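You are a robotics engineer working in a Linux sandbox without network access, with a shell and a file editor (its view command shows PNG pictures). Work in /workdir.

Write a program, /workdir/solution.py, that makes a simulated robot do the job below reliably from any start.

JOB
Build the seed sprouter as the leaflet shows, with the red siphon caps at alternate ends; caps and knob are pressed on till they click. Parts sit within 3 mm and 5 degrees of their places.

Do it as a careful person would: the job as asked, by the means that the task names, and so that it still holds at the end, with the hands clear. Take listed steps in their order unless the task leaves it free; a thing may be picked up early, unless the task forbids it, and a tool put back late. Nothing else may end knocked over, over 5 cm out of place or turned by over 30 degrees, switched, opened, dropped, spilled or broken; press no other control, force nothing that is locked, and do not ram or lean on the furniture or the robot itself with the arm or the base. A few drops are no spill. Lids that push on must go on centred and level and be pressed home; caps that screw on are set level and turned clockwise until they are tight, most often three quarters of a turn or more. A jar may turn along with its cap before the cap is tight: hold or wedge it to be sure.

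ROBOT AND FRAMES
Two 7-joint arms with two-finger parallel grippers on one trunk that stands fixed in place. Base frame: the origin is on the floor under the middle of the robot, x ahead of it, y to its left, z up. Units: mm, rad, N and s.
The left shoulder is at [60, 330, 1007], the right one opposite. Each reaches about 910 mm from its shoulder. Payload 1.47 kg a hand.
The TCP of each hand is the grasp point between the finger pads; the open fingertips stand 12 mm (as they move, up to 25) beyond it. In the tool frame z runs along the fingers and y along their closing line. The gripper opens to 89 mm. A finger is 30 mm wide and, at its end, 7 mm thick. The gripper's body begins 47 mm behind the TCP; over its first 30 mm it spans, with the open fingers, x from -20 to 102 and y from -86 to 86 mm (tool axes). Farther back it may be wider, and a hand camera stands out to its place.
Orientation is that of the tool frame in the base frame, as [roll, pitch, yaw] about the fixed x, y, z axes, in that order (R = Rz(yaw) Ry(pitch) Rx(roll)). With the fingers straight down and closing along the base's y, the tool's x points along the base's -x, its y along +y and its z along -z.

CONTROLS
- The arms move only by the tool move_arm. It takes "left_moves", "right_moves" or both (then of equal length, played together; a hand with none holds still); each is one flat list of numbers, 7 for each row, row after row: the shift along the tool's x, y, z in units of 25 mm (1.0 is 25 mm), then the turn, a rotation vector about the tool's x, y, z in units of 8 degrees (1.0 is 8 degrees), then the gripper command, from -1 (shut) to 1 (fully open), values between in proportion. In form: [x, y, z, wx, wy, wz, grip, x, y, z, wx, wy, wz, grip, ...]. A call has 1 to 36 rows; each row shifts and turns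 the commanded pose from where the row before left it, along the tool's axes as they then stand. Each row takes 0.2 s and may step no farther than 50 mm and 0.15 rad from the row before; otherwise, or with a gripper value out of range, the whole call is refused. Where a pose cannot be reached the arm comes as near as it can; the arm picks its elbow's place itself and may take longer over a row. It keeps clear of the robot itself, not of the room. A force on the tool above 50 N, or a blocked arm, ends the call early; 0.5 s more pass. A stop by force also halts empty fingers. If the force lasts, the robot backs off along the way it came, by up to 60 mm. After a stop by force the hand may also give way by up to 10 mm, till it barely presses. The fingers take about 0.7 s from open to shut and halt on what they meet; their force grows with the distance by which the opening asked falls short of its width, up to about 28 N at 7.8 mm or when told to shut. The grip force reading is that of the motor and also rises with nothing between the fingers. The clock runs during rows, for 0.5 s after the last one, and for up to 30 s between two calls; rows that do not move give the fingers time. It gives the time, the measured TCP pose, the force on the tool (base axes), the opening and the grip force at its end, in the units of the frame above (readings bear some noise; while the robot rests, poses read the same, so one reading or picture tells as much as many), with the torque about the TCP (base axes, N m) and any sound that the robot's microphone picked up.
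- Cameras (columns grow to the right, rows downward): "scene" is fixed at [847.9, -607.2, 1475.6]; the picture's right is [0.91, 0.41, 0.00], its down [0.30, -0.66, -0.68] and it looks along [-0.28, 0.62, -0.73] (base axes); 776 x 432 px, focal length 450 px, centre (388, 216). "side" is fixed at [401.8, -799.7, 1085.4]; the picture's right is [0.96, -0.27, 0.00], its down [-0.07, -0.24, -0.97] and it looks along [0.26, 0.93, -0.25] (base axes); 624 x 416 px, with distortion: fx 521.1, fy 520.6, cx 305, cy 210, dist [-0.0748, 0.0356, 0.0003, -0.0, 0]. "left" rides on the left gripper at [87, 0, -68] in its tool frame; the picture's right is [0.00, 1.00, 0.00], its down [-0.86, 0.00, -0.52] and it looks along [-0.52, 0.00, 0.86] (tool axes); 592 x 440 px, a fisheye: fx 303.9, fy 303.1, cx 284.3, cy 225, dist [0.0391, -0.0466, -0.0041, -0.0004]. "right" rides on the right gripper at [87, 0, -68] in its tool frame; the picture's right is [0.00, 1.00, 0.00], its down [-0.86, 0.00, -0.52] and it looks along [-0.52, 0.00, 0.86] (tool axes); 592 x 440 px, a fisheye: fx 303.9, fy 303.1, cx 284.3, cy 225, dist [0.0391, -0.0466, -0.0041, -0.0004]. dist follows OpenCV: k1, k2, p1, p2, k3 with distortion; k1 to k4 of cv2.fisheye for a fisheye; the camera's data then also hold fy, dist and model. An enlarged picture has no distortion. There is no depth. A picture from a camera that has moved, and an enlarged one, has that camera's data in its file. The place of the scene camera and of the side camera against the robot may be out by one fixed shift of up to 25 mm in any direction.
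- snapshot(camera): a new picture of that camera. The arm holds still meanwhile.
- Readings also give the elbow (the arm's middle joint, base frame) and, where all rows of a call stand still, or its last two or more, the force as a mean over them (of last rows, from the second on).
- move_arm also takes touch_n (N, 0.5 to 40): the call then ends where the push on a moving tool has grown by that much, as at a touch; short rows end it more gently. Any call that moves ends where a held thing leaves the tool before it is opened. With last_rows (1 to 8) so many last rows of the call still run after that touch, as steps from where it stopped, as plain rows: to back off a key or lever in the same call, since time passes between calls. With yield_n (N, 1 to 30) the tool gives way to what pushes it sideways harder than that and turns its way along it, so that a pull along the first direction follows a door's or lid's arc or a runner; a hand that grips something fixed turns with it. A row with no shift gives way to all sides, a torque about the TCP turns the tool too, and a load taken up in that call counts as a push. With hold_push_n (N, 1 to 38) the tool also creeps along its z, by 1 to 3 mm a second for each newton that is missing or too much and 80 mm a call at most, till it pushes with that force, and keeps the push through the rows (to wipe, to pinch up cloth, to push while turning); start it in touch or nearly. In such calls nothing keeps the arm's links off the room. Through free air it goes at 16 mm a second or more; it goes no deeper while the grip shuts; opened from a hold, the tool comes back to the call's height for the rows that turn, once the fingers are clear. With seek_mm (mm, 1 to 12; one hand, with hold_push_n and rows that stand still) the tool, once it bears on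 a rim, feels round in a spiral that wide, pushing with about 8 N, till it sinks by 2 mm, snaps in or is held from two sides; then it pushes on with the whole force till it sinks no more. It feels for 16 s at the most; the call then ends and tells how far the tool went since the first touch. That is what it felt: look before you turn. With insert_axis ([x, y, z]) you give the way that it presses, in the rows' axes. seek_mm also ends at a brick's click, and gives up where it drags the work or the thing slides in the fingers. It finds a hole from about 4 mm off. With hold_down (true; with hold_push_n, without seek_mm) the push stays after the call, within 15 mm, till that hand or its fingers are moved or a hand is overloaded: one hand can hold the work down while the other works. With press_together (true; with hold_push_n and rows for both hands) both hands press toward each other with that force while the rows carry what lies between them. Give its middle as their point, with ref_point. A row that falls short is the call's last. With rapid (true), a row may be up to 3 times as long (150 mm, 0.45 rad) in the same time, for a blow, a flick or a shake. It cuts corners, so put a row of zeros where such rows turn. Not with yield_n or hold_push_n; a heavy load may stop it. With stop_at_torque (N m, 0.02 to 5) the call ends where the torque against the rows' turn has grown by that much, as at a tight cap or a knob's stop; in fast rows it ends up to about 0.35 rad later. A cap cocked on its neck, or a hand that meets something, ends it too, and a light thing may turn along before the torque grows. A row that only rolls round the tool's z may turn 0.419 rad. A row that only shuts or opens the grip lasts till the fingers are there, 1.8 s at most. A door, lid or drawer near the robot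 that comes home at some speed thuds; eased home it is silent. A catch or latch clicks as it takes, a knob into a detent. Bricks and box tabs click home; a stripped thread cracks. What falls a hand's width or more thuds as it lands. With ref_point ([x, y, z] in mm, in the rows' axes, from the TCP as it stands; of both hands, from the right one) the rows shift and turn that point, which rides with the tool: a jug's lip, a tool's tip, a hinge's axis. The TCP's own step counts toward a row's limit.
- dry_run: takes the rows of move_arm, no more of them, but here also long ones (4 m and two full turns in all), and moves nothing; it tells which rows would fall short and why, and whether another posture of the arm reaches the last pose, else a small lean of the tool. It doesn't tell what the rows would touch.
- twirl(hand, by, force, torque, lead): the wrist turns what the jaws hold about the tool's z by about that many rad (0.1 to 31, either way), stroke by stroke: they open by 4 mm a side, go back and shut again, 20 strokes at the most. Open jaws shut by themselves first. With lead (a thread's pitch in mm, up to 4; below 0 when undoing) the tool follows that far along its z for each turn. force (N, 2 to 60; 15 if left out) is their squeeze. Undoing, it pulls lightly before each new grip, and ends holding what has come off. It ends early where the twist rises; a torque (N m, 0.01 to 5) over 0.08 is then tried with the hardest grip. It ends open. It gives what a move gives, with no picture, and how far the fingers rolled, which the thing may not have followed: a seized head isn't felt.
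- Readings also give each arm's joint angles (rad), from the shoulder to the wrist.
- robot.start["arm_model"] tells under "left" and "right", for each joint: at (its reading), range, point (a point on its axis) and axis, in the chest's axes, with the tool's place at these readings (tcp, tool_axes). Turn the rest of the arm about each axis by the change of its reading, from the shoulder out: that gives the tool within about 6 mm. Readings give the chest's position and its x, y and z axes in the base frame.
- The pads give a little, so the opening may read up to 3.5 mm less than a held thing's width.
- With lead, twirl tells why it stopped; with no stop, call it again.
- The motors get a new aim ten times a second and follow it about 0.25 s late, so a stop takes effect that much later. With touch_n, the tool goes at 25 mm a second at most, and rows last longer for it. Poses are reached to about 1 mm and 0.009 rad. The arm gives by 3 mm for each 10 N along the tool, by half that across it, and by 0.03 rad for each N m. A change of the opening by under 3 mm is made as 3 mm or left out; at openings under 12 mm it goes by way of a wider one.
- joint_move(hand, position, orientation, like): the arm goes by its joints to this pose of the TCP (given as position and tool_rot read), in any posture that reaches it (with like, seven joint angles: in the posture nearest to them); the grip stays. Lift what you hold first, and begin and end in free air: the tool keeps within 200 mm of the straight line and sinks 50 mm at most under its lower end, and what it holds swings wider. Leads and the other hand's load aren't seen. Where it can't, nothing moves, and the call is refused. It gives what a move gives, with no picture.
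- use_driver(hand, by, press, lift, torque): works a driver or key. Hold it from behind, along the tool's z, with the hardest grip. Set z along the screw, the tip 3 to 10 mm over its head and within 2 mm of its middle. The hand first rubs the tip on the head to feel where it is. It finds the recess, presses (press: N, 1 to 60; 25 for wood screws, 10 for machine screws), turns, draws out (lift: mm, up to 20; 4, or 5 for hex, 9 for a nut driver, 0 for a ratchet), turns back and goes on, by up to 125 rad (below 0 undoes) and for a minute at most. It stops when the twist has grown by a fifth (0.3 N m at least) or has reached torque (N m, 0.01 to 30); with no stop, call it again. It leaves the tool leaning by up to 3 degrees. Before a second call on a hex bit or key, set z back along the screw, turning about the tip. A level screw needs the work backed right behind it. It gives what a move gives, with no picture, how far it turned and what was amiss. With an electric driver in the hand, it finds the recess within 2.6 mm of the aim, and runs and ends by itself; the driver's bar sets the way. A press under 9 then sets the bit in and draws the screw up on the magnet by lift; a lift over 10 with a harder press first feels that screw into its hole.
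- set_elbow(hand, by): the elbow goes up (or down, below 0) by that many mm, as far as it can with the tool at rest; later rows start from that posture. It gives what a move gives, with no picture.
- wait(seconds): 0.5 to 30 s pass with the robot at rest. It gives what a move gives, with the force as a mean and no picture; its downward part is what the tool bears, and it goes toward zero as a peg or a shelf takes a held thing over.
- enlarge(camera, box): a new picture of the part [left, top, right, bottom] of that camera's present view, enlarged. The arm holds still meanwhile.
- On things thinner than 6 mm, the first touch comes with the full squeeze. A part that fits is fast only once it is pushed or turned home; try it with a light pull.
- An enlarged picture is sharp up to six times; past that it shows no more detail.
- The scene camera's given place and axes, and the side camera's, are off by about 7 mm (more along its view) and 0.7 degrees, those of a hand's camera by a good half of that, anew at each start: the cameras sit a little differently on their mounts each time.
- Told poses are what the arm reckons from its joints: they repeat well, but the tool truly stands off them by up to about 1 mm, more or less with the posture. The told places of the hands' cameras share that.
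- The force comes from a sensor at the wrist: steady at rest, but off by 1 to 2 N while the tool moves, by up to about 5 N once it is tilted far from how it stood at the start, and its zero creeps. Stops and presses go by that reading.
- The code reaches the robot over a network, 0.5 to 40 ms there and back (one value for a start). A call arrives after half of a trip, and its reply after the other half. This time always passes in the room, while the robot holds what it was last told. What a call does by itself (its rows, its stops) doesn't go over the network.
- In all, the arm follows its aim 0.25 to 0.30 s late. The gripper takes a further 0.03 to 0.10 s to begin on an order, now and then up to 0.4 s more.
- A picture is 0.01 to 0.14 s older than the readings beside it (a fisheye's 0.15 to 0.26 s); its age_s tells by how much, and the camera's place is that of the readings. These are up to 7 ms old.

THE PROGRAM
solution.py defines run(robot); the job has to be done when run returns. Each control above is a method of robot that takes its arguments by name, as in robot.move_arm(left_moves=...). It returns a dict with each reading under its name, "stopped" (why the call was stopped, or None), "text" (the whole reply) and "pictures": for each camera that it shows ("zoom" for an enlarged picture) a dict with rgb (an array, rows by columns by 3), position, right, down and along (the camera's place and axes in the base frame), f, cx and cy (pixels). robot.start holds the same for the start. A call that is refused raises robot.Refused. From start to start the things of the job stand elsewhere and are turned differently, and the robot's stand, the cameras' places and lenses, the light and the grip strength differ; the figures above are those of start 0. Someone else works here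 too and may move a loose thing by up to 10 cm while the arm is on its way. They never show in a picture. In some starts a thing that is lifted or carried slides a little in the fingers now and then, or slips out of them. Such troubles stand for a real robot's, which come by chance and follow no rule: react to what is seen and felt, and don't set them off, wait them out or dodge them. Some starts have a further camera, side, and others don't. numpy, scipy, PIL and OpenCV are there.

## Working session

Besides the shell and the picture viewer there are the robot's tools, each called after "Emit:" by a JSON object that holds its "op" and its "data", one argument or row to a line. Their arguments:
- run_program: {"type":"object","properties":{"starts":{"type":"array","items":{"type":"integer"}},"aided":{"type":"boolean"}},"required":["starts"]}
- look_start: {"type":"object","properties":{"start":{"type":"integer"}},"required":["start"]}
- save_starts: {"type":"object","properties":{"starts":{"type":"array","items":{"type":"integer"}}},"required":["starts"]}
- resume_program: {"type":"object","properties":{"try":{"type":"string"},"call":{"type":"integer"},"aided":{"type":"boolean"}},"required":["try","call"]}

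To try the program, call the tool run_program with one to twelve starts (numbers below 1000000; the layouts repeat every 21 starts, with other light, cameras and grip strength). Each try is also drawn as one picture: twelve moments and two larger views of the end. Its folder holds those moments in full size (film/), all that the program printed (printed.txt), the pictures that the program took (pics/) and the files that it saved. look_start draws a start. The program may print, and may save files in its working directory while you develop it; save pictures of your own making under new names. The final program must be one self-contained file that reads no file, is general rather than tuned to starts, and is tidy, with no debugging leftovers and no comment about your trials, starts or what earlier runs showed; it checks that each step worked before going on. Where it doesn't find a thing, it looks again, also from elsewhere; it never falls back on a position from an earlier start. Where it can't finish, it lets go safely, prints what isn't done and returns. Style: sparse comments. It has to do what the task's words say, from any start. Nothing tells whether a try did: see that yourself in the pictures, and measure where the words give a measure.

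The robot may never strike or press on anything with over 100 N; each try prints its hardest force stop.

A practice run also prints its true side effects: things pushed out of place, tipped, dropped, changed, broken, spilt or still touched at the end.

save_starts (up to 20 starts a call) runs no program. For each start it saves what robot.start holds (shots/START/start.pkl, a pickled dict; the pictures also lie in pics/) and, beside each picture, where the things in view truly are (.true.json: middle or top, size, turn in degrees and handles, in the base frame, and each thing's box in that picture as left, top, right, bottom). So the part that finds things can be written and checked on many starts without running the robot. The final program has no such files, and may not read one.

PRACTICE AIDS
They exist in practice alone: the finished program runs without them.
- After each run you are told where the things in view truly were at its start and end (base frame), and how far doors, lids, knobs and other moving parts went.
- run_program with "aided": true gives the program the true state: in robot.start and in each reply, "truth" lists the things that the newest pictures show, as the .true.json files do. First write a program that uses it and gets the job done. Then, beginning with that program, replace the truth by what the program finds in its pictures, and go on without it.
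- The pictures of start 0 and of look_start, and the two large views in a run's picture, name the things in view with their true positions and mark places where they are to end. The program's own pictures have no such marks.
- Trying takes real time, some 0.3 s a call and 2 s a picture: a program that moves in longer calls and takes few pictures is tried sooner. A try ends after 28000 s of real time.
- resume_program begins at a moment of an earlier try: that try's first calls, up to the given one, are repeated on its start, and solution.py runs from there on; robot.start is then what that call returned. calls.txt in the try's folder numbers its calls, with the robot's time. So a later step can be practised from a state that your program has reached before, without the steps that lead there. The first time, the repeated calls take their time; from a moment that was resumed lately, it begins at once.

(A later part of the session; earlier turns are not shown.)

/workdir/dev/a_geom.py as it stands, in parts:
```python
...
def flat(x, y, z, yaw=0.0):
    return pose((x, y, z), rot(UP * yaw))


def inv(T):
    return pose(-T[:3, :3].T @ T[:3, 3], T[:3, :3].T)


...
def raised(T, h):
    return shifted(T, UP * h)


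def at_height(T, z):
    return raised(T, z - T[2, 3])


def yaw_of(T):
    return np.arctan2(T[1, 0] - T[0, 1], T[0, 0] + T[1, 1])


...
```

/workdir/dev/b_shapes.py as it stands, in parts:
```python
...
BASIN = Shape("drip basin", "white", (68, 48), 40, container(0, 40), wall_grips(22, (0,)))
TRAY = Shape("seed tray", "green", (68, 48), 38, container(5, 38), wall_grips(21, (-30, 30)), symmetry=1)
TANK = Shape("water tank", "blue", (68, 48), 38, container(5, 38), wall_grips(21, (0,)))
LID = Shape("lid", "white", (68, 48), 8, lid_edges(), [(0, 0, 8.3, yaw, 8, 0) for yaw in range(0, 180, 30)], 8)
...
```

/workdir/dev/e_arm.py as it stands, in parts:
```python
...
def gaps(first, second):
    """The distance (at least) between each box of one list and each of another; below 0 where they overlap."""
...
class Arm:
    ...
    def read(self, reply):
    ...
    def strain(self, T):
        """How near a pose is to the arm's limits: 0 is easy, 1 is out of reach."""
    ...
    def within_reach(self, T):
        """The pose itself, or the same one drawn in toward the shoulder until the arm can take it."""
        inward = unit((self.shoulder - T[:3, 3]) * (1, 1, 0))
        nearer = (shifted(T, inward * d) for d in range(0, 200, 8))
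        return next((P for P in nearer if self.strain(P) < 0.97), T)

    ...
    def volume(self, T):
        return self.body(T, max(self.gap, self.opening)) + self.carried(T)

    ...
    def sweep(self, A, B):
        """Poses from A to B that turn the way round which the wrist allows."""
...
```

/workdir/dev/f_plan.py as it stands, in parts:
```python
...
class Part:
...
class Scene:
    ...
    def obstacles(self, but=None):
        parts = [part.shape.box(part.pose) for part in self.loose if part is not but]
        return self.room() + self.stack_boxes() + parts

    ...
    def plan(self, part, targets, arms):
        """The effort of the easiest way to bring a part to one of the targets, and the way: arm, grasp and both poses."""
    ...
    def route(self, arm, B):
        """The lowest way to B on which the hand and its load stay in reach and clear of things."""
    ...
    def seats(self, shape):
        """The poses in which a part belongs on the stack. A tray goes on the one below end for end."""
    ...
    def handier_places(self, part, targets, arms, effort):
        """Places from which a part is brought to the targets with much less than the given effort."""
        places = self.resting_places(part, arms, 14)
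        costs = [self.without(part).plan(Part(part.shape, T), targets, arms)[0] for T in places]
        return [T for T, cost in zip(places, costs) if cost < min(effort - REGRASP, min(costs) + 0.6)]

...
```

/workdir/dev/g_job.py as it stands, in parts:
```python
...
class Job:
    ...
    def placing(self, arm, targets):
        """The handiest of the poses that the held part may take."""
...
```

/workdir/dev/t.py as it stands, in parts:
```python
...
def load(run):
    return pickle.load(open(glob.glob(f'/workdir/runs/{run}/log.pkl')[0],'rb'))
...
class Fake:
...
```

```bash
cd /workdir; for s in 17 122 123 119; do echo "== $s"; grep -n -B9 -A3 TROUBLE runs/027_start$s/notes.txt | cut -c1-210; done
```

```text
== 17
164-138 move left [668.8 36.6 970.0] [3.1 1.7 0.3 -0.3 0.1 -0.1] [-0.1 0.0 -0.1] 17.50  {}
165-139 move left [689.8 253.4 832.0] [-3.2 -1.9 -0.8 0.1 -0.4 -0.0] [0.0 0.0 -0.3] 17.50  {}
166-140 refit seed tray 0 0.73 126 [736.1 283.2 755.5] [0.4 -0.0 -0.3 0.3 -0.2 -0.2] <31>
167-141 move left [687.6 250.0 830.8] [-3.6 -1.7 -0.6 0.0 -0.2 -0.3] [-0.2 0.1 -0.2] 17.50  {}
168-142 move left [687.6 250.0 800.8] [-3.3 -1.9 -0.2 0.0 -0.2 -0.4] [-0.1 -0.2 -0.2] 17.50  {touch_n: 6}
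169-143 move left [687.6 250.0 800.8] [-3.1 -2.2 -1.1 0.0 -0.2 -0.3] [0.2 0.0 1.3] 2.90  {}
170-143 gripped 2.90 [0.2 0.0 1.3] [0.1 -0.3 -0.3 -0.1 0.2 -0.2]
171-144 move left [687.6 250.0 815.8] [-3.1 -1.9 -0.7 0.0 -0.2 -0.4] [-0.2 -0.2 -1.1] 2.90  {}
172-145 move left [669.6 36.6 900.4] [2.1 -0.4 0.3 0.3 0.2 -2.4] [0.0 0.1 -0.3] 0.00 stopped in row 15 (left hand): the held thing left the tool; the comma {}
173:145 TROUBLE the left hand was stopped on its way
174-146 move left [678.4 140.6 875.8] [1.8 -0.0 0.6 0.3 0.3 -2.4] [-0.1 0.0 -0.2] 0.00  {}
175-147 move left [380.0 329.9 1057.1] [-6.4 13.8 -0.5 0.7 0.1 -2.3] [0.1 0.1 -0.1] 0.00  {}
176-147 STRAYED
--
423-349 refit lid 0 0.80 72 [759.8 -40.6 756.4] [-1.5 -0.2 -0.0 0.2 -0.2 0.0] <78>
424-350 move right [759.1 -39.8 820.7] [0.9 1.4 -2.2 -0.3 0.2 -0.3] [0.1 -0.1 -0.1] 23.30  {}
425-351 move right [759.1 -39.8 798.7] [1.4 1.9 -1.5 -0.3 0.2 -0.3] [0.1 -0.2 -0.4] 23.30  {touch_n: 6}
426-352 move right [759.1 -39.8 779.4] [1.0 2.2 0.2 -0.3 0.1 -0.3] [-0.3 -0.4 0.5] 23.30 stopped in row 9 (right hand): the force on the tool changed by as muc {touch_n: 3}
427-352 felt 0.83 757.23 [-0.3 -0.4 0.5]
428-353 move right [758.0 -39.7 793.6] [0.8 1.8 0.4 -0.3 0.1 0.0] [-0.1 -0.1 -0.1] 23.30  {}
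429-354 move right [758.0 -39.7 793.6] [0.9 1.8 0.3 -0.3 0.1 0.0] [0.0 -0.2 -0.1] 7.90  {}
430-354 gripped 7.90 [0.0 -0.2 -0.1] [-0.1 -0.4 0.1 -0.1 0.0 0.4]
431-355 move right [758.0 -39.7 808.6] [0.3 1.3 0.4 -0.3 0.1 0.0] [-0.1 -0.2 -0.6] 7.90  {}
432:355 TROUBLE there is no clear way for the hand
433-356 move right [758.0 -39.7 848.6] [0.2 1.5 0.3 -0.3 0.1 0.0] [0.1 -0.3 -0.9] 7.90  {}
434-357 move right [627.8 -213.5 816.4] [-0.1 1.4 1.3 -0.2 0.3 -0.1] [-0.1 -0.3 -0.5] 7.90  {}
435-358 move right [627.8 -213.5 775.7] [0.6 2.2 0.1 -0.2 0.3 -0.1] [-0.2 -0.3 0.2] 7.90 stopped in row 14 (right hand): the force on the tool changed by as mu {touch_n: 3.00}
== 122
401-330 move right [760.7 -41.0 823.6] [-1.5 1.7 0.7 -0.3 -0.0 -0.1] [0.1 0.0 -0.1] 23.30  {}
402-331 refit lid 0 0.83 69 [760.6 -41.5 757.0] [0.3 -0.3 -0.2 0.1 0.1 -0.0] <75>
403-332 move right [760.4 -38.6 824.5] [-1.6 1.8 0.4 -0.2 -0.2 -0.1] [-0.1 0.0 -0.2] 23.70  {}
404-333 move right [760.4 -38.6 802.5] [-1.4 1.8 0.3 -0.2 -0.2 -0.1] [-0.1 -0.1 0.0] 23.30  {touch_n: 6}
405-334 move right [760.4 -38.6 783.2] [-1.5 1.9 -0.4 -0.2 -0.3 -0.1] [0.0 -0.1 0.7] 23.70 stopped in row 9 (right hand): the force on the tool changed by as muc {touch_n: 3}
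406-334 felt 0.73 757.77 [0.0 -0.1 0.7]
407-335 move right [760.4 -38.6 793.8] [-1.6 1.8 -0.4 -0.2 -0.3 -0.1] [-0.1 0.1 0.1] 8.10  {}
408-335 gripped 8.10 [-0.1 0.1 0.1] [-0.5 0.1 0.2 0.1 -0.3 -0.0]
409-336 move right [760.4 -38.6 808.8] [-1.7 1.7 -0.4 -0.2 -0.3 -0.1] [0.0 0.1 -0.7] 8.10  {}
410:336 TROUBLE there is no clear way for the hand
411-337 move right [760.4 -38.6 848.8] [-1.3 1.0 -0.3 -0.2 -0.3 -0.1] [0.1 0.2 -0.7] 8.10  {}
412-338 move right [626.0 -214.1 816.4] [-1.9 0.9 -1.6 -0.0 -0.4 0.0] [0.1 0.1 -0.4] 8.10  {}
413-339 move right [626.0 -214.1 773.6] [-1.7 1.7 -0.4 -0.0 -0.4 0.0] [0.2 0.1 0.0] 8.10 stopped in row 14 (right hand): the force on the tool changed by as mu {touch_n: 3.00}
== 123
44-45 move left [725.9 169.6 922.2] [-2.2 -0.5 1.0 0.1 -0.6 -0.2] [0.0 0.0 -0.1] 18.40  {}
45-46 move left [678.9 156.8 833.2] [-2.3 -0.2 1.7 -0.2 -0.2 -0.1] [-0.1 0.0 -0.2] 18.40  {}
46-47 refit drip basin 0 0.57 133 [725.7 157.6 756.2] [0.5 -0.5 0.4 0.4 -0.3 -0.0] <6>
47-48 move left [679.5 154.8 835.6] [-2.3 -0.4 1.0 0.0 -0.1 -0.1] [-0.1 0.1 -0.2] 18.40  {}
48-49 move left [679.5 154.8 805.6] [-2.5 -0.1 1.0 -0.0 -0.1 -0.1] [0.1 0.0 -0.1] 18.40  {touch_n: 6}
49-50 move left [679.5 154.8 805.6] [-2.5 -0.2 1.0 0.0 -0.1 -0.1] [-0.2 0.0 -0.1] 2.90  {}
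50-50 gripped 2.90 [-0.2 0.0 -0.1] [-0.2 0.0 -0.7 0.2 0.1 0.0]
51-51 move left [679.5 154.8 820.6] [-2.4 -0.4 1.9 -0.2 -0.1 -0.1] [0.0 0.0 -1.3] 2.90  {}
52-52 move left [529.0 87.2 815.7] [-1.7 1.5 1.9 -0.0 -0.1 -0.1] [0.0 0.5 0.1] 0.00 stopped in row 6 (left hand): the held thing left the tool; the comman {}
53:52 TROUBLE the left hand was stopped on its way
54-53 move left [534.4 89.6 859.3] [-1.6 1.2 1.3 -0.2 -0.1 -0.0] [-0.1 0.1 -0.2] 0.00  {}
55-54 move left [380.1 330.0 1057.0] [-2.3 -0.8 1.1 0.2 0.2 0.1] [0.0 0.0 0.0] 0.00  {}
56-55 move right [518.4 -183.2 1027.0] [-1.1 -1.1 1.1 -0.1 -0.1 -0.4] [-0.1 0.1 -0.1] 88.60  {}
--
149-135 move right [706.1 -113.5 862.3] [-2.9 -2.3 0.8 0.0 -0.2 -0.5] [-0.3 0.0 -0.3] 14.80  {}
150-136 move right [726.4 -113.1 822.9] [-2.1 -2.6 1.1 0.1 -0.2 -0.6] [-0.2 -0.4 -0.1] 14.80  {}
151-137 refit divider 0 0.76 61 [730.3 -112.9 755.7] [-0.0 -0.4 0.2 0.1 -0.0 -0.1] <24>
152-138 move right [728.7 -115.7 824.5] [-2.9 -3.1 1.4 -0.2 -0.3 -0.6] [-0.3 -0.2 -0.2] 14.80  {}
153-139 move right [729.5 -116.3 824.9] [-2.5 -2.7 1.2 -0.3 0.1 -0.6] [-0.2 0.0 -0.3] 14.80  {}
154-140 move right [729.5 -116.3 794.9] [-2.8 -2.7 1.4 -0.3 -0.1 -0.6] [-0.1 0.0 -0.2] 14.80  {touch_n: 6}
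155-141 move right [729.5 -116.3 794.9] [-2.6 -2.7 0.5 -0.3 -0.1 -0.6] [0.0 -0.2 -0.2] 2.90  {}
156-141 gripped 2.90 [0.0 -0.2 -0.2] [0.3 0.4 -0.9 -0.1 0.3 0.0]
157-142 move right [729.5 -116.3 819.9] [-2.4 -2.6 -0.2 -0.3 0.1 -0.6] [-0.1 0.0 -0.4] 0.00 stopped in row 6 (right hand): the held thing left the tool; the comma {}
158:142 TROUBLE the divider did not come up
159-143 move right [729.5 -116.3 859.1] [-2.8 -2.6 -0.6 -0.3 -0.1 -0.6] [-0.3 0.0 -0.3] 0.00  {}
160-144 move right [518.4 -183.2 1027.0] [-1.8 -2.5 -0.9 -0.2 -0.1 -0.5] [-0.1 -0.1 0.0] 88.90  {}
161-146 move right [618.7 -63.4 1027.0] [-3.0 -2.6 -1.5 -0.1 -0.1 -0.6] [0.0 -0.1 -0.1] 88.90  {}
--
474-396 move left [576.6 92.2 936.2] [-2.1 0.3 -0.2 -0.2 0.2 -0.1] [0.3 -0.1 0.0] 2.90  {}
475-397 move left [576.8 92.8 936.1] [-2.5 0.0 -0.2 0.0 0.2 -0.3] [0.4 -0.5 0.4] 2.90  {}
476-398 move left [576.8 92.8 936.1] [-2.5 0.1 -0.2 0.0 0.2 -0.3] [0.4 0.1 0.2] 18.00  {}
477-399 move left [576.8 92.8 966.1] [-2.3 0.0 0.0 0.0 0.2 -0.3] [0.2 0.0 0.3] 18.00  {}
478-400 move left [576.8 92.8 986.1] [-2.5 0.1 -0.3 0.0 0.2 -0.3] [0.2 -0.1 0.1] 18.00  {}
479-401 check water tank 0.67 154 [-0.5 0.5 -0.2 -0.1 0.3 0.3] <84>
480-402 move left [380.1 330.0 1057.0] [-3.3 0.8 0.4 -0.1 0.4 -0.1] [0.1 -0.1 0.3] 18.00  {}
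481-403 move right [705.5 -26.9 891.0] [-0.7 -10.6 0.4 -0.1 -0.3 -1.2] [0.0 -0.1 -0.3] 88.90  {}
482-403 STRAYED
483:403 TROUBLE the right arm fell short
484-404 move right [699.7 -18.0 930.6] [0.5 -0.1 -0.2 0.0 0.0 0.0] [-0.1 -0.1 -0.3] 88.90  {}
485-405 move right [518.4 -183.2 1027.0] [0.3 0.1 -0.0 0.2 -0.2 -0.1] [0.1 -0.1 -0.1] 88.90  {}
486-407 move right [618.7 -63.4 1027.0] [0.8 0.7 0.2 0.1 -0.2 -0.1] [-0.1 -0.1 -0.4] 88.90  {}
== 119
59-57 move left [599.3 338.5 919.6] [-1.4 -0.3 0.5 -0.0 0.3 -0.2] [0.2 -0.2 0.0] 88.80  {}
60-58 refit seed tray 0 0.71 160 [609.8 337.4 756.2] [0.8 -0.8 -0.2 -1.0 -0.6 0.0] <10>
61-58 post -0.72
62-59 move left [578.4 13.1 897.1] [-0.5 0.1 -0.2 -0.2 -0.1 -0.0] [0.3 0.0 -0.1] 88.80  {}
63-60 stack drip basin 0.69 163 [579.0 78.5 756.3] [-1.0 -0.7 0.4 0.1 0.1 -0.2] <11>
64-60 take seed tray left 0.10 [609.6 271.0 802.6]
65-61 move left [578.4 13.1 897.1] [-0.5 -0.0 0.1 -0.2 -0.1 -0.0] [-0.1 -0.1 0.0] 17.70  {}
66-62 move left [609.6 271.0 832.6] [-1.1 -0.6 0.6 -0.1 -0.3 -0.0] [0.2 0.2 0.1] 17.70  {}
67-63 refit seed tray 0 0.22 155 [616.0 336.4 755.8] [1.0 6.3 -0.4 -0.2 -0.1 0.8] <12>
68:63 TROUBLE the seed tray is not where it was seen
69-64 move left [609.6 271.0 872.6] [-0.9 -0.2 0.6 -0.1 -0.1 -0.0] [0.3 0.0 -0.1] 17.70  {}
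70-65 move left [380.2 330.1 1057.0] [-0.8 -0.6 0.5 -0.2 0.0 0.0] [0.1 0.0 -0.2] 17.70  {}
71-66 unwind left [-0.3 -0.4 -0.1 0.0 -0.2 0.1] [0.0 0.0 0.0 0.0 0.0 0.0 0.0] None
--
113-104 take divider right 8.15 [730.4 -99.8 792.2]
114-105 move right [708.3 -91.4 864.7] [1.8 -0.1 -0.5 -0.1 -0.0 0.2] [0.3 0.2 -0.1] 14.70  {}
115-106 move right [730.4 -99.8 822.2] [1.9 0.9 -0.8 -0.3 0.0 0.3] [0.4 0.3 0.0] 14.70  {}
116-107 refit divider 0 0.76 58 [733.6 -100.1 756.0] [1.2 0.1 1.3 -0.5 -2.6 0.0] <20>
117-108 move right [728.1 -99.3 822.3] [2.0 0.9 -0.7 0.1 0.1 0.1] [0.1 0.3 -0.3] 14.70  {}
118-109 move right [728.1 -99.3 792.3] [2.0 0.7 -0.2 0.1 0.0 0.1] [0.3 0.1 0.0] 14.70  {touch_n: 6}
119-110 move right [728.1 -99.3 792.3] [2.5 0.9 -0.5 -0.1 0.1 0.1] [0.3 -1.2 -0.1] 2.80  {}
120-110 gripped 2.80 [0.3 -1.2 -0.1] [0.5 0.0 0.3 0.2 0.1 -0.2]
121-111 move right [728.1 -99.3 817.3] [1.7 0.5 -0.9 0.0 0.1 0.1] [0.4 0.0 -0.4] 0.00 stopped in row 6 (right hand): the held thing left the tool; the comma {}
122:111 TROUBLE the divider did not come up
123-112 move right [728.1 -99.3 857.3] [1.4 0.4 -0.8 0.0 0.1 0.1] [0.2 0.3 -0.4] 0.00  {}
124-113 move right [524.1 -167.3 1026.0] [1.0 0.8 0.2 0.1 0.2 0.2] [0.3 0.3 -0.4] 88.30  {}
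125-115 move right [624.2 -47.4 1026.0] [1.9 0.2 0.0 0.1 0.2 0.2] [0.4 0.0 -0.2] 88.30  {}
--
326-278 move left [625.0 48.5 963.4] [3.3 1.2 0.6 -0.1 -0.0 0.2] [0.1 0.4 -0.6] 17.70  {}
327-279 move left [658.9 385.9 832.0] [0.0 3.2 0.1 0.0 -0.1 0.1] [0.3 0.6 -0.7] 17.70  {}
328-280 refit seed tray 0 0.68 126 [629.1 338.8 756.1] [0.4 -0.5 0.1 -0.3 -0.1 0.1] <60>
329-281 move left [659.1 388.9 832.0] [0.6 2.8 0.0 0.2 0.1 0.4] [0.1 0.3 -0.5] 17.70  {}
330-282 move left [659.1 388.9 802.0] [0.3 4.0 0.9 0.2 0.1 0.4] [0.2 0.5 -0.5] 17.70  {touch_n: 6}
331-283 move left [659.1 388.9 802.0] [0.4 4.0 0.8 0.2 0.1 0.4] [0.5 0.4 -0.5] 2.80  {}
332-283 gripped 2.80 [0.5 0.4 -0.5] [0.4 0.8 0.7 0.2 0.2 0.3]
333-284 move left [659.1 388.9 817.0] [0.8 3.7 -1.3 0.2 0.3 0.4] [0.4 0.3 2.0] 0.00  {}
334-285 move left [625.2 48.1 932.8] [1.5 2.8 0.1 0.1 -0.1 0.1] [0.1 0.3 -0.6] 0.00 stopped in row 7 (left hand): the held thing left the tool; the comman {}
335:285 TROUBLE the left hand was stopped on its way
336-286 move left [647.8 275.3 930.3] [1.7 2.8 0.4 0.1 0.0 0.1] [0.2 0.1 -0.7] 0.00  {}
337-287 move left [380.2 330.1 1057.0] [-0.3 3.5 0.7 0.2 -0.1 0.1] [0.3 0.3 -0.3] 0.00  {}
338-288 move right [524.1 -167.3 1026.0] [-0.0 -0.4 1.7 0.2 -0.3 0.2] [0.0 0.5 -0.5] 88.30  {}
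--
452-384 move left [578.2 145.3 996.2] [-0.6 4.3 -0.0 0.1 -0.0 -0.0] [-0.2 0.3 -0.4] 17.70  {}
453-385 move left [601.1 578.4 832.4] [0.7 3.7 -0.6 0.2 -0.3 -0.0] [0.0 0.3 -0.3] 17.70  {}
454-386 refit water tank 0 0.53 152 [588.3 513.4 756.0] [0.3 -0.4 -0.3 -0.0 0.2 0.0] <82>
455-387 move left [601.6 582.5 831.2] [0.4 3.7 -0.7 0.5 -0.2 -0.0] [0.1 0.2 -0.3] 17.70  {}
456-388 move left [601.6 582.5 801.2] [0.5 3.4 -0.2 -0.0 -0.2 -0.0] [-0.1 0.2 -0.7] 17.70  {touch_n: 6}
457-389 move left [601.6 582.5 801.2] [0.6 3.4 -0.3 0.0 -0.2 -0.0] [-0.2 0.0 -0.6] 2.80  {}
458-389 gripped 2.80 [-0.2 0.0 -0.6] [-0.1 -0.3 0.3 -0.2 0.1 0.0]
459-390 move left [601.6 582.5 816.2] [0.6 3.6 -0.8 0.0 -0.2 -0.0] [-0.2 -0.1 -1.4] 2.80  {}
460-391 move left [577.1 144.6 966.1] [-0.4 4.5 0.2 0.1 -0.0 0.1] [-0.2 0.3 -0.8] 0.00 stopped in row 11 (left hand): the held thing left the tool; the comma {}
461:391 TROUBLE the left hand was stopped on its way
462-392 move left [587.9 336.6 985.8] [-0.5 4.8 -0.1 0.1 -0.0 0.1] [-0.4 0.1 -0.7] 0.00  {}
463-393 move left [380.2 330.1 1057.0] [-0.7 4.4 0.5 0.2 -0.1 0.3] [-0.1 -0.2 -0.5] 0.00  {}
464-394 move right [524.1 -167.3 1026.0] [-0.6 -2.5 1.2 0.3 -0.2 -0.2] [0.3 0.1 -0.2] 88.80  {}
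```

```bash
cd /workdir; cat dev/t.py dev/judge.py dev/slips.py
```

```text
import pickle,glob,sys,os
for f in sorted(glob.glob('/workdir/dev/[a-h]_*.py')): exec(compile(open(f).read(),f,'exec'))
np.set_printoptions(precision=2,suppress=True,linewidth=170)
def draw(view,shape,T,fit=None,scale=1,img=None,gamma=0.7):
    im=(255*(view.rgb/255).clip(0,1)**gamma).astype('uint8') if img is None else img
    if scale!=1 and img is None: im=cv2.resize(im,None,fx=scale,fy=scale,interpolation=cv2.INTER_CUBIC)
    idx=edge_clues(view,shape,T,2,())[4]
    for i in idx:
        a,b=[(view.project(apply(T,p))+.5)*scale-.5 for p in (shape.start[i]*.75+shape.end[i]*.25,shape.start[i]*.25+shape.end[i]*.75)]
        cv2.line(im,tuple(np.int32(a*16)),tuple(np.int32(b*16)),(255,0,255),1,cv2.LINE_AA,4)
    return im
def show(ims,cols,size=None,out='/tmp/m.png'):
    if size: ims=[cv2.resize(i,(size,int(size*i.shape[0]/i.shape[1])),interpolation=cv2.INTER_AREA) for i in ims]
    h=max(i.shape[0] for i in ims); w=max(i.shape[1] for i in ims)
    W=np.zeros((h*((len(ims)+cols-1)//cols),w*cols,3),'uint8')
    for k,i in enumerate(ims): W[k//cols*h:k//cols*h+i.shape[0],k%cols*w:k%cols*w+i.shape[1]]=i
    cv2.imwrite(out,W[...,::-1])
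def things(L):
    T={(t['name'],tuple(t['centre'])):t for l in L for t in l[4]}
    return [t for k,t in sorted(T.items())]
def tpose(t): return flat(*t['centre'][:2],t['centre'][2]-t['size'][2]/2,np.radians(t['yaw']))
D=[1,1,1,57.3,57.3,57.3]
def rect(v,T,x0,x1,y0,y1,z,k=14,g=5):
    xs,ys=np.meshgrid(np.arange(x0,x1,1/k),np.arange(y1,y0,-1/k))
    im=v.sample(v.project(apply(T,np.dstack([xs,ys,xs*0+z]))))
    im=(255*(im/np.percentile(im,99.9)).clip(0,1)**.8).astype('uint8')
    for x in range(int(x0),int(x1)):
        if x%g==0: im[::4,int((x-x0)*k)]=(255,0,255)
    for y in range(int(y0)+1,int(y1)):
        if y%g==0: im[int((y1-y)*k),::4]=(255,0,255)
    return im
def fcal(L,h):
    l=[l for l in L if l[0]=='fingers' and l[1]==h][0]
    C=inv(l[2])@camera_pose(l[3]); v=View(l[3],C)
    f=Fit([v],FINGERS,np.eye(4),spread(8,8,.4,.4),(12,8,5,3,1.5,1))
    return inv(C)@inv(f.pose)@C
DEG=np.array(D)
def note(*a,**k): pass
SH={s.name:s for s in (BASIN,TRAY,TANK,LID,DIVIDER,CAP,KNOB)}
def load(run):
    return pickle.load(open(glob.glob(f'/workdir/runs/{run}/log.pkl')[0],'rb'))
def pic(L,call):
    p=dict(list(L['calls'][call][2]['pictures'].values())[0]); p['rgb']=cv2.imdecode(p['rgb'],1); return p
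def fitview(L,i):
    f=L['fits'][i]; return View(pic(L,f['call']),f['camera'],f['hand'],f.get('balance',bal(L,f['call']))),SH[f['shape']].ways[f.get('way',0)],f['pose']
def drawfit(L,i,size=500,crop=None):
    v,sh,T=fitview(L,i); im=draw(v,sh,T,scale=2)
    if crop:
        c=(v.project(apply(T,sh.middle))*2).astype(int); x,y=np.clip(c-crop,0,np.array(im.shape[1::-1])-2*crop); im=im[y:y+2*crop,x:x+2*crop]
    im=cv2.resize(im,(size,int(size*im.shape[0]/im.shape[1])),interpolation=cv2.INTER_AREA)
    cv2.putText(im,'%d %s'%(i,L['fits'][i]['line'][:34]),(4,14),0,.45,(255,255,0),1); return im

def bal(L,call):
    h=L['calls'][call][1]['camera']
    if ('bal',h) not in L:
        k=[i for i,c in enumerate(L['calls']) if c[0]=='snapshot' and c[1]['camera']==h][0]
        rgb=pic(L,k)['rgb'].reshape(-1,3)+1.
        grey = rgb[(rgb.max(1) < 1.35 * rgb.min(1)) & (rgb[:, 1] > np.median(rgb[:, 1])) & (rgb.max(1) < 250)]
        L['bal',h]=np.median(grey.mean(1, keepdims=True) / grey, 0)
    return L['bal',h]
NM={'drip basin':BASIN,'seed tray':TRAY,'water tank':TANK,'sprouter lid':LID,'divider':DIVIDER,'siphon cap':CAP,'lid knob':KNOB}
class Fake:
    def __init__(s,L): s.L,s.start,s.k=L,L['start'],0
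    def _p(s,key):
        s.k+=1; return {'pictures':{key:pic(s.L,s.k-1)}}
    def snapshot(s,camera): return s._p(camera)
    def enlarge(s,camera,box): return s._p('zoom')
def surveys(L):
    "arms, [(call, views, truth)]"
    r=Fake(L); arms={h:Arm(r,h) for h in('left','right')}; C=L['calls']
    def at(k,h):
        j=max(i for i in range(k) if C[i][0] in('move_arm','joint_move') and 'stopped' in C[i][2]); arms[h].read(C[j][2]); r.k=k
    for n in L['notes']:
        w=n.split()
        if len(w)>2 and w[1]=='fingers': at(int(w[0])-1,w[2]); arms[w[2]].calibrated=arms[w[2]].calibrate()
    out=[]; prev=0
    for n in L['notes']:
        w=n.split()
        if len(w)>2 and w[1]=='survey':
            V=[]; truth={}; eyes=[]
            for k in range(int(w[0])-1,prev-1,-1):
                if C[k][0]=='snapshot':
                    h=C[k][1]['camera']; at(k,h)
                    if arms[h].tcp[2,3]<985 or arms[h].gap<80: break
                    if any(np.linalg.norm(arms[h].tcp[:3,3]-e)<5 for e in eyes): continue
                    eyes.append(arms[h].tcp[:3,3]); V.append(arms[h].look())
                    for t in C[k][2].get('truth',[]): truth[t['name'],tuple(t['centre'])]=t
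            out.append((int(w[0]),V[::-1],list(truth.values()))); prev=int(w[0])
    return arms,out
"judge.py globs: checks the true end state of aided runs, and lists troubles"
import sys,glob,pickle,re,numpy as np
for g in sys.argv[1:]:
  for d in sorted(glob.glob('/workdir/runs/'+g)):
    N=open(d+'/notes.txt').read().split('\n')
    tr=[l[:70] for l in N if re.search('TROUBLE|CRASH|RETRY|REFUSED|drag|offered|thud',l)]
    chk=[l for l in N if ' check ' in l]
    print(d.split('/')[-1],'slid',sum('SLID' in l for l in N),'checks',len(chk),'|',' ; '.join(tr))
import glob,re,sys,pickle,numpy as np
tot=0
for g in sys.argv[1:]:
  for d in sorted(glob.glob('/workdir/runs/'+g)):
    try: N=open(d+'/notes.txt').read().split('\n')
    except: continue
    C=pickle.load(open(d+'/log.pkl','rb'))['calls']
    out=[];k=0;name=None;t0=0;slid=[]
    for l in N:
        m=re.match(r'(\d+) take ([a-z ]+) (left|right)',l)
        if m: name,h=m[2],m[3]
        m=re.match(r'(\d+) gripped',l)
        if m: k+=1; c0=int(m[1])-1; t0=C[c0][2]['t']
        if 'SLID' in l: slid.append(k)
        if 'left the tool' in l:
            c=int(l.split()[0])-1; r=C[c][2]
            out.append('#%d %s %.1fs z%.0f d%.0f'%(k,name,r['t']-t0,r[h+'_position'][2],np.linalg.norm(np.subtract(r[h+'_position'],C[c0][2][h+'_position']))))
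    s=int(d.split('start')[-1])
    print(d.split('/')[-1],'L%d'%(s%21),'grips',k,'slid',slid,out)
```

```bash
cd /workdir; sed -n 385,412p runs/027_start122/notes.txt | cut -c1-230; sed -n 412,440p runs/027_start122/notes.txt | cut -c1-200; cat dev/plan_test.py
```

```text
316 pressed water tank True [0.6 -0.8 -0.3] [-0.5 0.0 0.5]
316 plumb [-0.4 -0.8]
317 move left [620.2 73.7 936.3] [1.2 0.4 -0.8 0.0 0.3 0.1] [-0.2 0.6 0.8] 3.00  {}
318 move left [620.6 73.2 935.5] [0.8 -0.0 -1.5 0.0 0.2 0.1] [-0.5 0.3 2.1] 3.00  {}
319 move left [621.1 72.7 934.8] [0.9 0.5 -1.6 0.1 0.5 0.1] [-1.0 0.4 3.5] 3.00  {}
320 move left [621.1 72.7 934.8] [0.9 0.3 0.5 -0.0 -0.1 0.1] [-0.4 0.0 -0.1] 18.10  {}
321 move left [621.1 72.7 964.8] [1.0 0.0 0.0 -0.0 0.0 0.1] [-0.2 0.1 -0.2] 18.10  {}
322 move left [621.1 72.7 984.8] [0.8 0.6 0.3 -0.0 0.0 0.1] [-0.2 0.2 -0.3] 18.10  {}
323 check water tank 0.68 163 [-0.5 -0.1 0.1 -0.3 0.0 0.0] <72>
324 move left [380.1 330.0 1057.1] [1.0 1.4 -0.1 -0.1 0.0 0.0] [-0.1 0.3 0.0] 18.10  {}
325 move right [735.7 -80.7 933.4] [-1.4 1.2 0.4 -0.0 -0.2 0.1] [-0.1 0.0 0.1] 88.80  {}
326 refit lid 0 0.80 94 [760.2 -42.1 757.7] [-1.1 0.2 -1.2 0.2 0.7 -0.1] <73>
327 move right [735.8 -80.3 932.8] [-1.3 0.8 0.7 -0.3 0.0 -0.1] [0.0 0.0 0.0] 88.80  {}
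328 refit lid 0 0.79 94 [760.3 -41.8 757.2] [0.3 -0.1 -0.5 -0.0 -0.0 0.0] <74>
328 take lid right 15.72 [760.7 -41.0 793.6]
329 move right [735.8 -80.3 932.8] [-1.3 0.8 0.6 -0.3 0.0 -0.1] [0.0 0.0 -0.1] 23.70  {}
330 move right [760.7 -41.0 823.6] [-1.5 1.7 0.7 -0.3 -0.0 -0.1] [0.1 0.0 -0.1] 23.30  {}
331 refit lid 0 0.83 69 [760.6 -41.5 757.0] [0.3 -0.3 -0.2 0.1 0.1 -0.0] <75>
332 move right [760.4 -38.6 824.5] [-1.6 1.8 0.4 -0.2 -0.2 -0.1] [-0.1 0.0 -0.2] 23.70  {}
333 move right [760.4 -38.6 802.5] [-1.4 1.8 0.3 -0.2 -0.2 -0.1] [-0.1 -0.1 0.0] 23.30  {touch_n: 6}
334 move right [760.4 -38.6 783.2] [-1.5 1.9 -0.4 -0.2 -0.3 -0.1] [0.0 -0.1 0.7] 23.70 stopped in row 9 (right hand): the force on the tool changed by as muc {touch_n: 3}
334 felt 0.73 757.77 [0.0 -0.1 0.7]
335 move right [760.4 -38.6 793.8] [-1.6 1.8 -0.4 -0.2 -0.3 -0.1] [-0.1 0.1 0.1] 8.10  {}
335 gripped 8.10 [-0.1 0.1 0.1] [-0.5 0.1 0.2 0.1 -0.3 -0.0]
336 move right [760.4 -38.6 808.8] [-1.7 1.7 -0.4 -0.2 -0.3 -0.1] [0.0 0.1 -0.7] 8.10  {}
336 TROUBLE there is no clear way for the hand
337 move right [760.4 -38.6 848.8] [-1.3 1.0 -0.3 -0.2 -0.3 -0.1] [0.1 0.2 -0.7] 8.10  {}
338 move right [626.0 -214.1 816.4] [-1.9 0.9 -1.6 -0.0 -0.4 0.0] [0.1 0.1 -0.4] 8.10  {}
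338 move right [626.0 -214.1 816.4] [-1.9 0.9 -1.6 -0.0 -0.4 0.0] [0.1 0.1 -0.4] 8.10  {}
339 move right [626.0 -214.1 773.6] [-1.7 1.7 -0.4 -0.0 -0.4 0.0] [0.2 0.1 0.0] 8.10 stopped in row 14 (right hand): the force on the tool changed by as mu {touch_n: 3.00}
340 move right [626.0 -214.1 793.7] [-1.7 1.6 -0.5 -0.0 -0.4 0.0] [0.1 0.3 0.3] 22.90  {}
341 move right [626.0 -214.1 828.7] [-1.0 1.7 -0.8 -0.0 -0.4 0.0] [0.1 0.1 0.0] 22.90  {}
342 move right [520.7 -218.3 1026.4] [0.7 1.0 0.0 -0.0 -0.2 0.1] [0.0 0.2 -0.1] 88.80  {}
344 move right [620.8 -98.5 1026.4] [0.7 0.9 1.1 -0.1 0.1 0.1] [-0.1 0.0 0.0] 88.80  {}
346 move right [379.9 -330.0 1057.1] [-0.3 0.4 -0.6 -0.1 0.1 -0.1] [0.0 0.2 -0.1] 88.80  {}
347 move left [522.8 33.2 1026.9] [0.6 1.9 -0.5 -0.1 -0.2 0.2] [-0.1 0.4 -0.1] 88.80  {}
349 move left [523.0 193.2 1026.9] [0.4 1.8 0.1 0.0 -0.1 -0.1] [-0.1 0.2 0.2] 88.80  {}
351 move left [633.1 313.1 1026.9] [0.6 1.7 -0.2 0.0 -0.1 -0.1] [-0.1 -0.2 -0.2] 88.80  {}
353 move left [523.3 453.2 1026.9] [0.5 1.6 -0.5 0.1 -0.0 0.0] [-0.2 0.1 0.2] 88.80  {}
355 move left [633.5 563.1 1026.9] [0.7 1.0 0.7 -0.0 -0.1 -0.0] [0.1 0.2 -0.1] 88.80  {}
356 find_stack 0.52 [622.0 6.2 891.0]
356 fallen ()
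356 survey [671.3 115.5 738.6] ((knob [816.0 -285.0 758.0] 0.78) (lid [628.0 -217.0 759.0] 0.58))
357 move left [380.1 330.0 1057.1] [0.2 0.8 -0.5 -0.3 0.0 0.0] [-0.3 0.4 -0.1] 88.80  {}
358 move right [616.6 -226.0 892.1] [-0.4 1.8 0.2 -0.3 -0.1 0.0] [0.0 0.2 -0.2] 88.80  {}
359 refit lid 0 0.69 107 [628.9 -218.8 757.0] [-1.4 -0.4 -2.3 0.6 1.3 -0.1] <76>
360 move right [622.0 6.2 1017.2] [0.1 1.7 0.9 -0.3 -0.0 0.4] [-0.1 0.2 -0.2] 88.80  {}
361 stack water tank 0.74 161 [621.7 6.1 891.4] [-0.1 0.3 0.7 0.3 0.0 0.2] <77>
361 take lid right 0.17 [628.9 -218.7 790.5]
362 move right [622.0 6.2 1017.2] [0.1 1.6 1.0 -0.3 -0.0 0.3] [0.0 0.2 -0.2] 22.60  {}
363 move right [628.9 -218.7 820.5] [-0.4 1.3 -0.0 -0.2 -0.0 0.4] [0.0 0.2 -0.1] 22.60  {}
364 refit lid 0 0.71 95 [628.9 -218.1 757.2] [0.7 -0.0 0.1 -0.2 0.3 0.1] <78>
365 move right [628.5 -216.5 820.6] [-0.5 1.7 -0.3 0.0 -0.1 0.4] [0.0 0.1 -0.1] 22.60  {}
366 move right [628.5 -216.5 798.6] [-0.9 2.5 -0.3 0.0 -0.1 0.4] [-0.1 0.2 -0.1] 22.60  {touch_n: 6}
367 move right [628.5 -216.5 779.3] [-0.6 2.5 0.0 0.0 -0.1 0.4] [0.0 0.2 0.8] 22.60 stopped in row 8 (right hand): the force on the tool changed by as muc {touch_n: 3}
367 felt 0.43 757.60 [0.0 0.2 0.8]
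368 move right [628.1 -215.4 791.1] [-1.0 1.9 0.1 -0.5 0.0 0.4] [-0.1 0.3 -0.1] 22.60  {}
exec(open('/workdir/dev/t.py').read())
import time
class R: pass
LAY={**pickle.load(open('/workdir/dev/layouts0.pkl','rb')),**pickle.load(open('/workdir/dev/layouts1.pkl','rb'))}
for n in sorted(LAY):
    if sys.argv[1:] and str(n) not in sys.argv[1:]: continue
    B,parts,start=LAY[n]
    r=R(); r.start=start
    arms=[Arm(r,'right'),Arm(r,'left')]
    S=Scene(); S.board=B; S.loose=[Part(SH[k],T) for k,T in parts]
    S.holders=[(at_height(p.pose,S.ground+4),np.array([6,38,4.])) for p in S.loose if p.shape is DIVIDER]
    basin=[p for p in S.loose if p.shape is BASIN][0]
    t0=time.time()
    site,near=S.building_site(basin,arms)
    out='%2d %s y%.0f %.0fs'%(n,site[:2,3].round(),np.degrees(yaw_of(site)),time.time()-t0)
    def do(p,targets,relay=True):
        global out
        c,pl=S.plan(p,targets,arms)
        if relay and c>REGRASP:
            pls=S.handier_places(p,targets,arms,c)
            if pls:
                out+=' <%.1f'%c; q=do(p,pls,False); out+='>'
                if q is not None: p.pose=q
                return do(p,targets,False)
        if not pl: out+=' NOPLAN(%s)'%p.shape.name; return None
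        arm,G,P,Q=pl
        out+=' %s%s%.0f'%(p.shape.name.split()[-1][0].upper(),arm.name[0],180-tilt_of(G))+('(%.1f)'%c if c>1.5 else '')
        arm.opening=arm.gap=p.shape.opening
        try:
            arm.aim=arm.home; S.route(arm,raised(P@G,40))
            arm.aim=raised(P@G,40); arm.load,arm.held=p,inv(G); S.route(arm,raised(Q@G,40))
        except Trouble: out+='!route%d'%(arm.load is not None)
        arm.load=None
        return Q
    for p in near:
        q=do(p,S.resting_places(p,arms,keep_off=[BASIN.box(site)]),False); p.pose=p.pose if q is None else q
    out+=' |'
    S.top=do(basin,[site]); S.loose.remove(basin); S.stack=[BASIN]
    for sh in ORDER:
        p=S.nearest(sh)[0]; seats=S.seats(sh)
        Q=do(p,seats); S.loose.remove(p)
        if sh in (TRAY,TANK,LID): S.stack.append(sh); S.top=seats[0] if Q is None else Q
    print(out,'%.0fs'%(time.time()-t0),flush=True)
```

```bash
cd /workdir; cat > /tmp/r1.py <<'E'
exec(open('/workdir/dev/t.py').read())
L=load('027_start122'); C=L['calls']
r=Fake(L); arms=[Arm(r,'right'),Arm(r,'left')]; arm=arms[0]
arm.read(C[335][2]); arm.aim=arm.tcp; arm.opening=0
S=Scene(); S.board=flat(671.3,115.5,738.6,0)
tr={t['name']+str(t['centre']):t for c in C[320:336] for t in c[2].get('truth',[])}
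for k,t in tr.items(): print(t['name'],t['centre'],t['yaw'])
lid=Part(LID,L['fits'][75]['pose']); S.loose=[lid]
S.stack=[BASIN,TRAY,TRAY,TRAY,TANK]; S.top=L['fits'][72]['pose']; S.top=flat(*S.top[:3,3],yaw_of(S.top))
print(yaw_of(S.top)*57.3,yaw_of(lid.pose)*57.3)
arm.load=lid; arm.held=inv(raised(arm.tcp,-15))@lid.pose
job=Job.__new__(Job); job.scene=S; job.arms=arms
Q=job.placing(arm,S.seats(LID)); B=raised(Q@inv(arm.held),30)
print(arm.aim,B,arm.strain(arm.aim),arm.strain(B))
obs=S.obstacles(lid)
for T in [arm.aim,*arm.sweep(arm.aim,B)]:
    print(T[:3,3],'%.2f'%arm.strain(T),[round(gaps(arm.volume(P),obs).min()) if arm.strain(P)<1 else 'x' for P in [arm.within_reach(at_height(T,z)) for z in range(810,1100,20)]],[round(np.linalg.norm((arm.within_reach(at_height(T,z))-T)[:2,3])) for z in range(810,1100,40)])
try: print(len(S.route(arm,B)))
except Trouble as e: print(e)
E
python3 /tmp/r1.py
```

```text
drip basin [622.0, 7.0, 776.0] -90.0
seed tray [622.0, 7.0, 843.0] 90.0
divider [623.0, 7.0, 809.0] -90.0
seed tray [622.0, 7.0, 810.0] -90.0
divider [622.0, 7.0, 842.0] -90.0
seed tray [622.0, 7.0, 876.0] -90.0
divider [623.0, 7.0, 875.0] -90.0
water tank [622.0, 6.0, 909.0] 90.0
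sprouter lid [760.0, -41.0, 765.0] -92.0
siphon cap [622.0, -37.0, 805.0] 63.0
siphon cap [623.0, -37.0, 871.0] -170.0
siphon cap [622.0, 51.0, 838.0] -58.0
lid knob [818.0, -286.0, 767.0] 38.0
sprouter board [670.0, 115.0, 752.0] -90.0
sprouter leaflet [948.0, 154.0, 873.0] -91.0Traceback (most recent call last):
  File "/tmp/r1.py", line 7, in <module>
    for k,t in tr.items(): print(t['name'],t['centre'],t['yaw'])
                                                       ~^^^^^^^
KeyError: 'yaw'
```

```bash
cd /workdir; sed -i '/^for k,t in tr.items/d' /tmp/r1.py; python3 /tmp/r1.py
```

```text
90.15681237541487 87.66854904947913
[[  0.52   0.85   0.14 760.9 ]
 [  0.82  -0.53   0.22 -41.  ]
 [  0.26   0.    -0.96 808.8 ]
 [  0.     0.     0.     1.  ]] [[  0.48   0.87   0.13 622.53]
 [  0.83  -0.5    0.24   6.  ]
 [  0.27  -0.    -0.96 990.55]
 [  0.     0.     0.     1.  ]] 0.8424188381946306 0.0
[760.9 -41.  808.8] 0.84 [5, 5, 5, 5, 19, 22, 18, 27, 19, 26, 45, 64, 84, 104, 124] [0, 0, 8, 16, 24, 40, 56, 72]
[741.13 -34.29 834.76] 0.55 [-15, -15, -15, 2, 7, 10, 13, 21, 14, 25, 44, 64, 84, 104, 124] [0, 0, 0, 0, 8, 24, 40, 56]
[721.37 -27.57 860.73] 0.29 [-35, -34, -18, -15, -13, -8, 2, 2, 5, 25, 44, 64, 84, 104, 124] [0, 0, 0, 0, 0, 8, 24, 40]
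[701.6  -20.86 886.69] 0.05 [-52, -35, -30, -34, -28, -18, -11, -16, 4, 24, 44, 64, 84, 104, 124] [0, 0, 0, 0, 0, 0, 8, 24]
[681.83 -14.14 912.66] 0.00 [-55, -50, -38, -38, -38, -18, -11, -16, 4, 24, 44, 64, 84, 104, 124] [0, 0, 0, 0, 0, 0, 0, 8]
[662.06  -7.43 938.62] 0.00 [-70, -50, -57, -57, -38, -18, -12, -16, 4, 24, 44, 64, 84, 104, 124] [0, 0, 0, 0, 0, 0, 0, 0]
[642.3   -0.71 964.59] 0.00 [-69, -52, -65, -58, -38, -18, -10, -16, 4, 24, 44, 64, 84, 104, 124] [0, 0, 0, 0, 0, 0, 0, 0]
[622.53   6.   990.55] 0.00 [-58, -55, -64, -58, -38, -18, -3, -3, 4, 24, 44, 64, 84, 104, 124] [0, 0, 0, 0, 0, 0, 0, 0]
8
```

```bash
cd /workdir; cat >> /tmp/r1.py <<'E'
print('----')
arm.load=None; eff,plan=S.plan(lid,S.seats(LID),arms); print(eff)
places=S.handier_places(lid,S.seats(LID),arms,eff); print([(T[:3,3],yaw_of(T)*57.3) for T in places])
arm.load=lid
Q=job.placing(arm,places); B=raised(Q@inv(arm.held),15); print(B, arm.strain(B))
for T in [arm.aim,*arm.sweep(arm.aim,B)]:
    print(T[:3,3],'%.2f'%arm.strain(T),[round(gaps(arm.volume(P),obs).min()) if arm.strain(P)<1 else 'x' for P in [arm.within_reach(at_height(T,z)) for z in range(810,1100,20)]],[round(np.linalg.norm((arm.within_reach(at_height(T,z))-T)[:2,3])) for z in range(810,1100,40)])
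try: print(len(S.route(arm,B)))
except Trouble as e: print(e)
E
python3 /tmp/r1.py | sed -n '/----/,$p'
```

```text
----
4.680132662643871
[(array([ 606.3, -184.5,  754.6]), np.float64(0.0)), (array([ 616.3, -204.5,  754.6]), np.float64(90.00662952534755)), (array([ 616.3, -214.5,  754.6]), np.float64(0.0)), (array([ 616.3, -214.5,  754.6]), np.float64(45.00331476267379)), (array([ 616.3, -214.5,  754.6]), np.float64(135.00994428802136)), (array([ 586.3, -204.5,  754.6]), np.float64(90.00662952534755)), (array([606.3, 195.5, 754.6]), np.float64(0.0)), (array([616.3, 215.5, 754.6]), np.float64(90.00662952534755)), (array([616.3, 225.5, 754.6]), np.float64(0.0)), (array([586.3, 215.5, 754.6]), np.float64(90.00662952534755)), (array([616.3, 225.5, 754.6]), np.float64(45.00331476267379)), (array([616.3, 235.5, 754.6]), np.float64(135.00994428802136)), (array([616.3, 245.5, 754.6]), np.float64(90.00662952534755)), (array([ 636.3, -194.5,  754.6]), np.float64(0.0))]
[[  -0.25    0.97   -0.07  616.24]
 [   0.93    0.26    0.26 -214.2 ]
 [   0.27   -0.     -0.96  806.36]
 [   0.      0.      0.      1.  ]] 0.0
[760.9 -41.  808.8] 0.84 [5, 5, 5, 5, 19, 22, 18, 27, 19, 26, 45, 64, 84, 104, 124] [0, 0, 8, 16, 24, 40, 56, 72]
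[740.23 -65.74 808.45] 0.39 [4, 4, 4, 4, 5, 7, 12, 17, 17, 24, 44, 64, 84, 104, 124] [0, 0, 0, 0, 0, 16, 32, 56]
[719.57 -90.49 808.1 ] 0.00 [-11, -11, -11, -11, -11, -11, -10, -11, 4, 24, 44, 64, 84, 104, 124] [0, 0, 0, 0, 0, 0, 16, 32]
[ 698.9  -115.23  807.76] 0.00 [-8, -8, -8, -8, -8, -8, -8, -8, 4, 24, 44, 64, 84, 104, 124] [0, 0, 0, 0, 0, 0, 0, 16]
[ 678.24 -139.97  807.41] 0.00 [-13, -13, -10, 6, 6, 6, 6, 6, 6, 24, 44, 64, 84, 104, 124] [0, 0, 0, 0, 0, 0, 0, 0]
[ 657.57 -164.71  807.06] 0.00 [1, 1, 1, 17, 20, 20, 20, 20, 20, 24, 44, 64, 84, 104, 124] [0, 0, 0, 0, 0, 0, 0, 0]
[ 636.9  -189.46  806.71] 0.00 [23, 23, 23, 23, 42, 44, 44, 44, 44, 44, 44, 64, 84, 104, 124] [0, 0, 0, 0, 0, 0, 0, 0]
[ 616.24 -214.2   806.36] 0.00 [47, 47, 47, 47, 49, 68, 70, 70, 70, 70, 70, 70, 84, 104, 124] [0, 0, 0, 0, 0, 0, 0, 0]
there is no clear way for the hand
```

```bash
cd /workdir; ls runs/027_start122 runs/027_start122/film | head -40; cat runs/027_start122/printed.txt | tail -20; cat /tmp/sub.py
```

```text
runs/027_start122:
calls.txt
film
film.png
log.pkl
notes.txt
pics
printed.txt
solution.py

runs/027_start122/film:
00_0s.png
01_27s.png
02_81s.png
03_105s.png
04_134s.png
05_169s.png
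06_223s.png
07_284s.png
08_358s.png
09_446s.png
10_585s.png
11_721s.png
trouble: there is no clear way for the hand
calls 423 pictures 89 cpu 49
def sub(f,a,b):
    f='/workdir/dev/'+f
    s=open(f).read(); assert s.count(a)==1,(f,a,s.count(a)); open(f,'w').write(s.replace(a,b))
```

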